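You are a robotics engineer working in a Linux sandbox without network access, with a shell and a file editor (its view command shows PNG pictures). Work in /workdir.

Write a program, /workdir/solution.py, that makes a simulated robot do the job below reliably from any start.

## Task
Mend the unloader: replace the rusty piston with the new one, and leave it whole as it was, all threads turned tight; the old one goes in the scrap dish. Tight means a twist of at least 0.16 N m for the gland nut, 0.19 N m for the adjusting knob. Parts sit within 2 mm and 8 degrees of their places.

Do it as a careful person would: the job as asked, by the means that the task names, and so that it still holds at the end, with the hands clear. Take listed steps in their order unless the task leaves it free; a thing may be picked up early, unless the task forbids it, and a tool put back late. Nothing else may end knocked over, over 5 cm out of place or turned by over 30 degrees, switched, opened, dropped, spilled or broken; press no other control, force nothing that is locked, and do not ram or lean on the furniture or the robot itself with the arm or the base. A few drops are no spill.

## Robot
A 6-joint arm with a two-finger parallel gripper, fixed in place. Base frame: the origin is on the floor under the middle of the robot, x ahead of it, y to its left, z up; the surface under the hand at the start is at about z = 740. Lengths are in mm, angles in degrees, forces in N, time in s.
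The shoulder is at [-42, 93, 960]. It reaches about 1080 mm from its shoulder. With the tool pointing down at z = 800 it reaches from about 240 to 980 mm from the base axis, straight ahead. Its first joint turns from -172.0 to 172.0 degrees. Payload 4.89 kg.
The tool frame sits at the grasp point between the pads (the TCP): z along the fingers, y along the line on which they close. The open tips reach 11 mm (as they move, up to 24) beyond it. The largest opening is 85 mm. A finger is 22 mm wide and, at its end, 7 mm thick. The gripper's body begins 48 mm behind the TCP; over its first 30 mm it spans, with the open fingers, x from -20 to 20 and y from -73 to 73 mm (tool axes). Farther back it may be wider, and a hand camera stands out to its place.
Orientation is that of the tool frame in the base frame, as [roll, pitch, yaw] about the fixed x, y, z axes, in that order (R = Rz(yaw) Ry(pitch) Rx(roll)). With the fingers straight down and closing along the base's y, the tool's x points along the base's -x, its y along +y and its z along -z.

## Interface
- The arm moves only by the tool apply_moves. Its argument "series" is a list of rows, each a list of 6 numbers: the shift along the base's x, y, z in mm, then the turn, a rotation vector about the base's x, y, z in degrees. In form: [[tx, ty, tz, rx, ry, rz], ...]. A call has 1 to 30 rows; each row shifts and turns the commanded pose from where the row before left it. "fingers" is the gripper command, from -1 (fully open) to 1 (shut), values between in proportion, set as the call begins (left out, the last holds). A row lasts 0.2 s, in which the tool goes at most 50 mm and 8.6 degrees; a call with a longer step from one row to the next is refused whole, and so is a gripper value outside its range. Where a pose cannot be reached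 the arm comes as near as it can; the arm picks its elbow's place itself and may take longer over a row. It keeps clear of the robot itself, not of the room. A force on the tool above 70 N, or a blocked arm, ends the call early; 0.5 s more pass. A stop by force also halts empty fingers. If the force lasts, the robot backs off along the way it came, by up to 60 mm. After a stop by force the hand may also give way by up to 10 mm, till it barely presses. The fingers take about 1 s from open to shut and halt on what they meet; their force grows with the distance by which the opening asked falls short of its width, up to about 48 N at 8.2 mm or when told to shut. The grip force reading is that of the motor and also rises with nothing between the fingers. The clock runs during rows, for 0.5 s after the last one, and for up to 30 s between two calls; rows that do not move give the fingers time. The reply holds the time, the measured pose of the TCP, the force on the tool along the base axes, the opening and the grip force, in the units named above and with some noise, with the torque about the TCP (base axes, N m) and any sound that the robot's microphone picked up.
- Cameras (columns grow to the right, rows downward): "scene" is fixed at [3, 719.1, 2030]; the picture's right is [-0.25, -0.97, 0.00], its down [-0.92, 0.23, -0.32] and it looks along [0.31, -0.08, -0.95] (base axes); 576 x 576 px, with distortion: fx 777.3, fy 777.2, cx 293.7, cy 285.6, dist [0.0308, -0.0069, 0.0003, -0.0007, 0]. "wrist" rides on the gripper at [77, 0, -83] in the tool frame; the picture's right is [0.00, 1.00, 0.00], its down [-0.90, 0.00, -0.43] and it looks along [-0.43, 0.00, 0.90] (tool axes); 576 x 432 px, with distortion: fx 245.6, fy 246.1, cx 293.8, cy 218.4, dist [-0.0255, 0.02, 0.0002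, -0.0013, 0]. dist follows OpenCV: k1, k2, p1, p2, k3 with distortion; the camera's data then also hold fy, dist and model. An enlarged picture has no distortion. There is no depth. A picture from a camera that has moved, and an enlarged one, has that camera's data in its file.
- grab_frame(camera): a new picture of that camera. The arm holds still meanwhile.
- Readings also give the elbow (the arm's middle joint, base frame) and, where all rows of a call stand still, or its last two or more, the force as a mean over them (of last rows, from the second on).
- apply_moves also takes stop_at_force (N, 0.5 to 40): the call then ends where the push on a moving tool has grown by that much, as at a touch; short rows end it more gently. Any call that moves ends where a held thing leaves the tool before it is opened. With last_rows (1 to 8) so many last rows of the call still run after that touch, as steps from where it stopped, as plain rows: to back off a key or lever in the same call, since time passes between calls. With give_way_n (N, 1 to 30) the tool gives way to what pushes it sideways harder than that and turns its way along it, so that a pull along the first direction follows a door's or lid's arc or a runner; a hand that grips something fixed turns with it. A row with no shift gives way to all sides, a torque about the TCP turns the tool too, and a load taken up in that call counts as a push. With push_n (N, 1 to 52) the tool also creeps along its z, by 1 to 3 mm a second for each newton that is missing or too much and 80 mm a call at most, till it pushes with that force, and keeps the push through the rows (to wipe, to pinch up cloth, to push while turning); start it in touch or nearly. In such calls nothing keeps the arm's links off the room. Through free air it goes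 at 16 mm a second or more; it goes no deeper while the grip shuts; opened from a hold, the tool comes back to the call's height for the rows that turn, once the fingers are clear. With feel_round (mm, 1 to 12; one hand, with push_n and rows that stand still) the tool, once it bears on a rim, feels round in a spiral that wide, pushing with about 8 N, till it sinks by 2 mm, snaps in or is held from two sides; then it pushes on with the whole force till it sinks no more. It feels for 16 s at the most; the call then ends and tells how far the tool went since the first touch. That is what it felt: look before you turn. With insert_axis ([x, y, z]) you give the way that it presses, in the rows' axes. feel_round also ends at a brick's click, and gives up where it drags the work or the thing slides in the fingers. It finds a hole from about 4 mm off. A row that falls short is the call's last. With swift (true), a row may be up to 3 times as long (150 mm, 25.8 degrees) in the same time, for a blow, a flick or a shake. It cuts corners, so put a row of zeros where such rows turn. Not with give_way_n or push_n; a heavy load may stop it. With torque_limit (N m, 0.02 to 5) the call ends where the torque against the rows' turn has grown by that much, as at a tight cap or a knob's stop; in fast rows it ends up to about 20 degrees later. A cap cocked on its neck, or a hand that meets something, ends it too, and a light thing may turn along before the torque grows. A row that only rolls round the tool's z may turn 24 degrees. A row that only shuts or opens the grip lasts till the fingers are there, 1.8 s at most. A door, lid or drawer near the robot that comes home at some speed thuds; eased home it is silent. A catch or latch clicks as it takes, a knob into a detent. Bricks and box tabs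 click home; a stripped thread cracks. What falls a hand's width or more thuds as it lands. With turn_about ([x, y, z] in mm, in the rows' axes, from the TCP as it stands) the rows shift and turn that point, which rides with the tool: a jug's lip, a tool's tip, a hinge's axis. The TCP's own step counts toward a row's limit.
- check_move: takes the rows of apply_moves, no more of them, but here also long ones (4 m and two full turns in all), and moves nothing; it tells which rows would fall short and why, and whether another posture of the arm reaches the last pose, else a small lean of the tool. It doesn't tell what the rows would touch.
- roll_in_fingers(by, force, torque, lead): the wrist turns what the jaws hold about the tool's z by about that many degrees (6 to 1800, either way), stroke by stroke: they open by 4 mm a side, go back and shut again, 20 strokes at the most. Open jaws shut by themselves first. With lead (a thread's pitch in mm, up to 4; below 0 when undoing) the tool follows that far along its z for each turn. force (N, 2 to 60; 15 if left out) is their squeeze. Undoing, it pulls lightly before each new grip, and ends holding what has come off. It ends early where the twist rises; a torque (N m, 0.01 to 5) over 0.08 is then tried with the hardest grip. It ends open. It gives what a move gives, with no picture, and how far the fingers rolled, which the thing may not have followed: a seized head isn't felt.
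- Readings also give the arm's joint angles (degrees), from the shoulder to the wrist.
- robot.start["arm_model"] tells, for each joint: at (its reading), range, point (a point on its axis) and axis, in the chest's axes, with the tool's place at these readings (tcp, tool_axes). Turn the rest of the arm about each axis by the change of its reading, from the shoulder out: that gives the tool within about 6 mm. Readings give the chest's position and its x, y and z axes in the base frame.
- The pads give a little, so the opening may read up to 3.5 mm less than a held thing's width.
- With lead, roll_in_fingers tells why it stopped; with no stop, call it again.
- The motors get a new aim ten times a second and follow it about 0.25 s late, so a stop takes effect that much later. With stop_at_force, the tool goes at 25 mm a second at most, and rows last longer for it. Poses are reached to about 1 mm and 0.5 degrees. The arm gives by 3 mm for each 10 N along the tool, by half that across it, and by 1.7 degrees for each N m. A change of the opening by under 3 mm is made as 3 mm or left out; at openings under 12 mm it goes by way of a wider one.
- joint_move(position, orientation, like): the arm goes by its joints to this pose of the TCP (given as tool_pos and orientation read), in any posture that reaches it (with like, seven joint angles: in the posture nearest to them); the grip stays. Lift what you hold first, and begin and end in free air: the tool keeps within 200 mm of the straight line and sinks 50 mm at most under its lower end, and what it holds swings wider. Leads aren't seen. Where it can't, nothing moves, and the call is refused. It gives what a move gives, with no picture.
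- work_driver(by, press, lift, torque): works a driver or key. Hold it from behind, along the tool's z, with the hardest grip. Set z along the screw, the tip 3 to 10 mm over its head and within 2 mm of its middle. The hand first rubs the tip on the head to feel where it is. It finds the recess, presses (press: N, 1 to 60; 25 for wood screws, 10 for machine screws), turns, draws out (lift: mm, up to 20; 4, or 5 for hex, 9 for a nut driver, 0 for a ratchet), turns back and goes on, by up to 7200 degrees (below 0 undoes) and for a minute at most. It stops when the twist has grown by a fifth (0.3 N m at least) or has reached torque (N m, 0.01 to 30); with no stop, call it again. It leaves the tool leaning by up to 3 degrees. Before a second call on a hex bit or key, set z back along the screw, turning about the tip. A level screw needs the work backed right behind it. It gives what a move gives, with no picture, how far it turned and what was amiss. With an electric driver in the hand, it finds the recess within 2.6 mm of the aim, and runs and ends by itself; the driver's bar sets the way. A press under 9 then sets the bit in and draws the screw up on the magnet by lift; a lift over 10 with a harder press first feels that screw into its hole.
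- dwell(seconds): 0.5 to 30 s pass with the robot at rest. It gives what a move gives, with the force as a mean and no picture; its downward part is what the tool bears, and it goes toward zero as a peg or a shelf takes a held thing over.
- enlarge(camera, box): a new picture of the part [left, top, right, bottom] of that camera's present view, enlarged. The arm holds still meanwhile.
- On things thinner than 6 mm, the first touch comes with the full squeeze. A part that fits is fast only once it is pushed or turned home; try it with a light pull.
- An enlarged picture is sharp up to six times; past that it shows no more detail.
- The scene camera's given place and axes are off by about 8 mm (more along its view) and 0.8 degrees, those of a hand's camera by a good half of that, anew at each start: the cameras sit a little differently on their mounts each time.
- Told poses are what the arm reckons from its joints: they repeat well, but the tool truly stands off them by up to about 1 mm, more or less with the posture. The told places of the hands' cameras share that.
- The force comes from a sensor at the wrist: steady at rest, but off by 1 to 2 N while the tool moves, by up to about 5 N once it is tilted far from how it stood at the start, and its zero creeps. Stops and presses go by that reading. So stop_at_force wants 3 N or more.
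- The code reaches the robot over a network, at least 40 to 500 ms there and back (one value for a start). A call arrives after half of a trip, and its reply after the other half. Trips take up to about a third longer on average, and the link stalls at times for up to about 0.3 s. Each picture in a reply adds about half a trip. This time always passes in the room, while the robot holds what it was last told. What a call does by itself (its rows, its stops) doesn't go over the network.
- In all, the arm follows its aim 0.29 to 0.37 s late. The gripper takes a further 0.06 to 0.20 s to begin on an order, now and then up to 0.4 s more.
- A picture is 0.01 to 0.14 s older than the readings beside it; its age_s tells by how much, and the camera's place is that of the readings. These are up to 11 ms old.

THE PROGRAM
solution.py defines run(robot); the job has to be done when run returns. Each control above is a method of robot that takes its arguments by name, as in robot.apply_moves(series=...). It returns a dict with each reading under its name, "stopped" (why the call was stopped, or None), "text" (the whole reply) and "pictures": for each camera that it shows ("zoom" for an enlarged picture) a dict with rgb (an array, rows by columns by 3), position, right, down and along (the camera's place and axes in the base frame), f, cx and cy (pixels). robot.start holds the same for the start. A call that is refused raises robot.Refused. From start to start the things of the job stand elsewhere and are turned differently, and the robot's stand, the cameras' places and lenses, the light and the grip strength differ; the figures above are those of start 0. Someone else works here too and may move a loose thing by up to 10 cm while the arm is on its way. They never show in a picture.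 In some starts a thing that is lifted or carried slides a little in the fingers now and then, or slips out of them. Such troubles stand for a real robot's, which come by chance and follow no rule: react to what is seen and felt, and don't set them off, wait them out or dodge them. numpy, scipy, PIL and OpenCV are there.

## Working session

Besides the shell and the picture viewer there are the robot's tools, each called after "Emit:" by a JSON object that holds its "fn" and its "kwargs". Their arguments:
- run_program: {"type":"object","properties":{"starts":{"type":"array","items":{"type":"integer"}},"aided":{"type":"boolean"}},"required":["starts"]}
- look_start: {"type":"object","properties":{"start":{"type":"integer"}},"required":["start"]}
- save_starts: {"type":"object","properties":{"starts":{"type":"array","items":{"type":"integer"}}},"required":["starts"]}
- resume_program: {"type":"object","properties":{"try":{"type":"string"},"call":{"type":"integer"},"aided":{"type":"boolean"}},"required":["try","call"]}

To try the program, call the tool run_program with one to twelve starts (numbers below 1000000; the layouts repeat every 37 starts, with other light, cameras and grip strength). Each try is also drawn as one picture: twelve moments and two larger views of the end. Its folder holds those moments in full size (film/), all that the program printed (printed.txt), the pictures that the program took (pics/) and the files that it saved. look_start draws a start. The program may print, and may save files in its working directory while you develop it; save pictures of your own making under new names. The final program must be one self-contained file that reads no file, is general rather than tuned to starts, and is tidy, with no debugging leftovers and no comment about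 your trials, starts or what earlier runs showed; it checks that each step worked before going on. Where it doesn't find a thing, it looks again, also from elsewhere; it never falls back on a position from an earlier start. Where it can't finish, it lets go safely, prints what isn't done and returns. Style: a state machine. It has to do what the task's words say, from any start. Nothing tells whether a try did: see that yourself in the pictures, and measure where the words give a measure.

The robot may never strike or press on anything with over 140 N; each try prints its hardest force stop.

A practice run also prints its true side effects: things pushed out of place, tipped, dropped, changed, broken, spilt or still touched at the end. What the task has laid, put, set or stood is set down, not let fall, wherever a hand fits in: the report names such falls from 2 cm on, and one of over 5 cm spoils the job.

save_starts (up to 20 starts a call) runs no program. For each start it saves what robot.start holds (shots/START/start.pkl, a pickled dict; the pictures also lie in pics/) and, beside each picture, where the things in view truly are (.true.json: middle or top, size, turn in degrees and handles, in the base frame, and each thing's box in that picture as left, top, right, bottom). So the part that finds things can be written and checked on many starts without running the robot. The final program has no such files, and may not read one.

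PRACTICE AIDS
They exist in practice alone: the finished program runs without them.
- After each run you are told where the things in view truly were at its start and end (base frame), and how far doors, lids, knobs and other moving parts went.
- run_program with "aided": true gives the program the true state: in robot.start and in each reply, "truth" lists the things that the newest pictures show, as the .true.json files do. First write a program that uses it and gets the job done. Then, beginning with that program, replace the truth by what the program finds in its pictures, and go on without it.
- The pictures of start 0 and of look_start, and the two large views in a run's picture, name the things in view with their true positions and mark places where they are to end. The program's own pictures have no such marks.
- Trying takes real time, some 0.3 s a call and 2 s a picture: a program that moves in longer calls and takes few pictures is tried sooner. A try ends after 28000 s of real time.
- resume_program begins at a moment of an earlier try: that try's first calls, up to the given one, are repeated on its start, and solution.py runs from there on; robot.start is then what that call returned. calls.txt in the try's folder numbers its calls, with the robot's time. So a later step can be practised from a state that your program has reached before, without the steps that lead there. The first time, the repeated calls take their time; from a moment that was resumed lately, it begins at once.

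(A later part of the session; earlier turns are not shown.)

View /tmp/m.png

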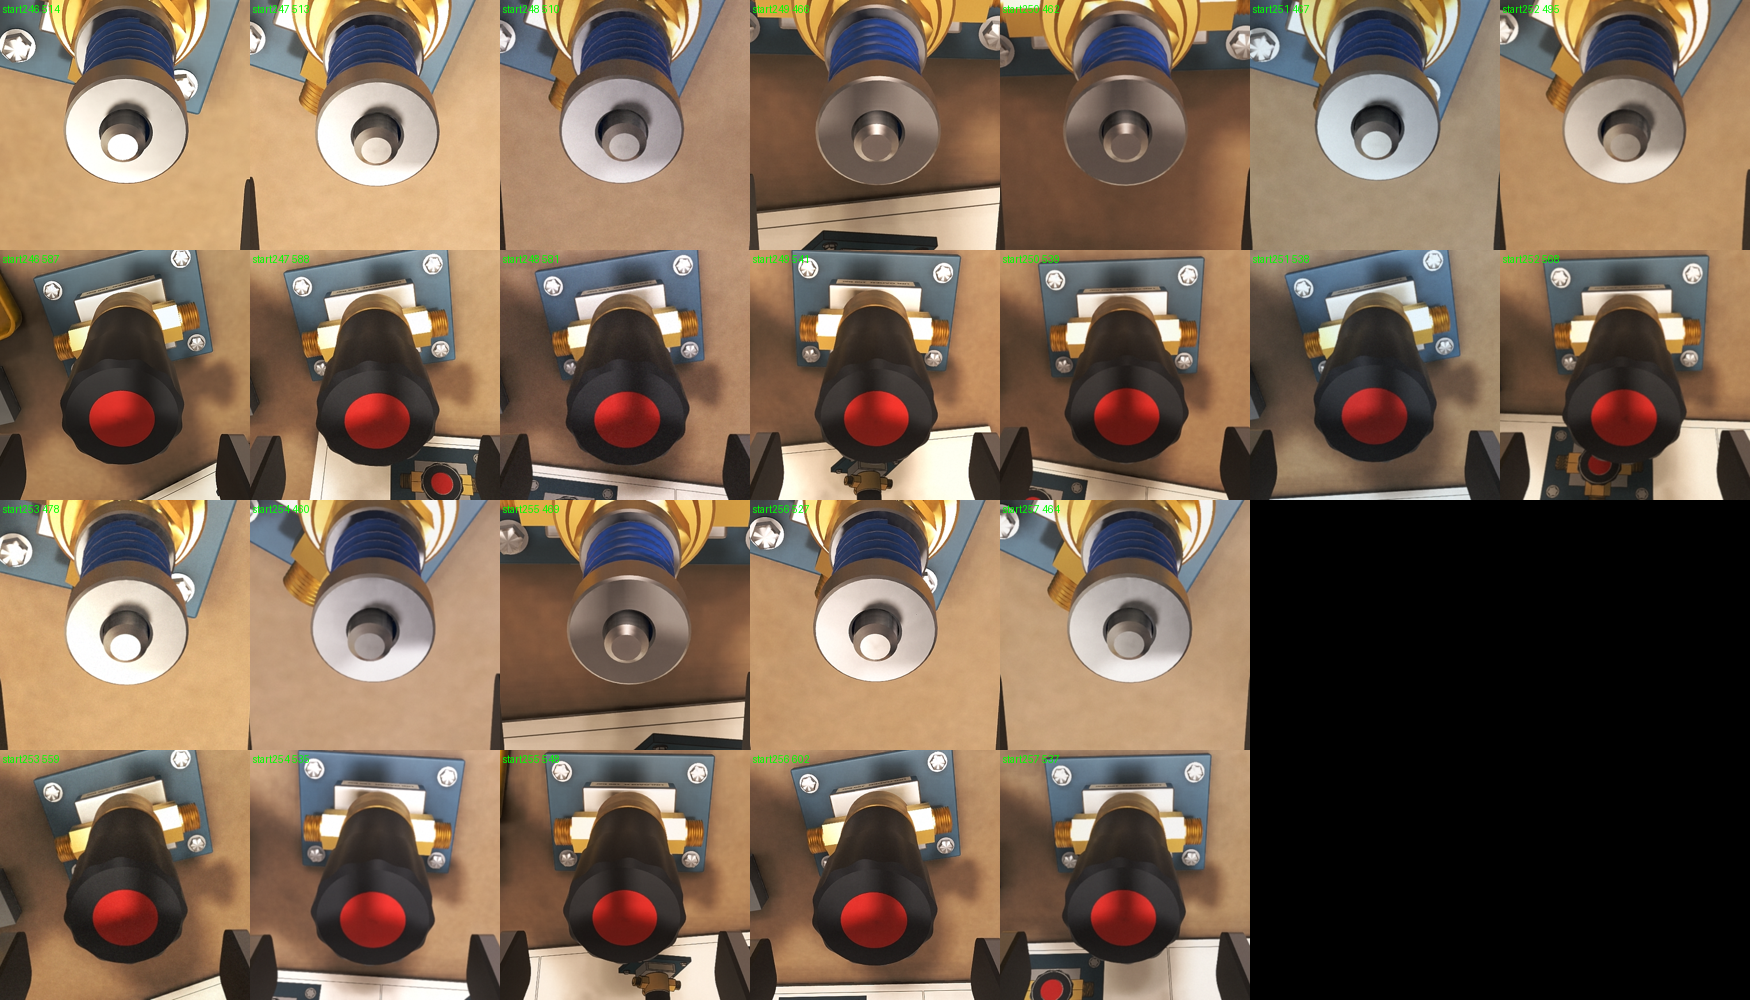

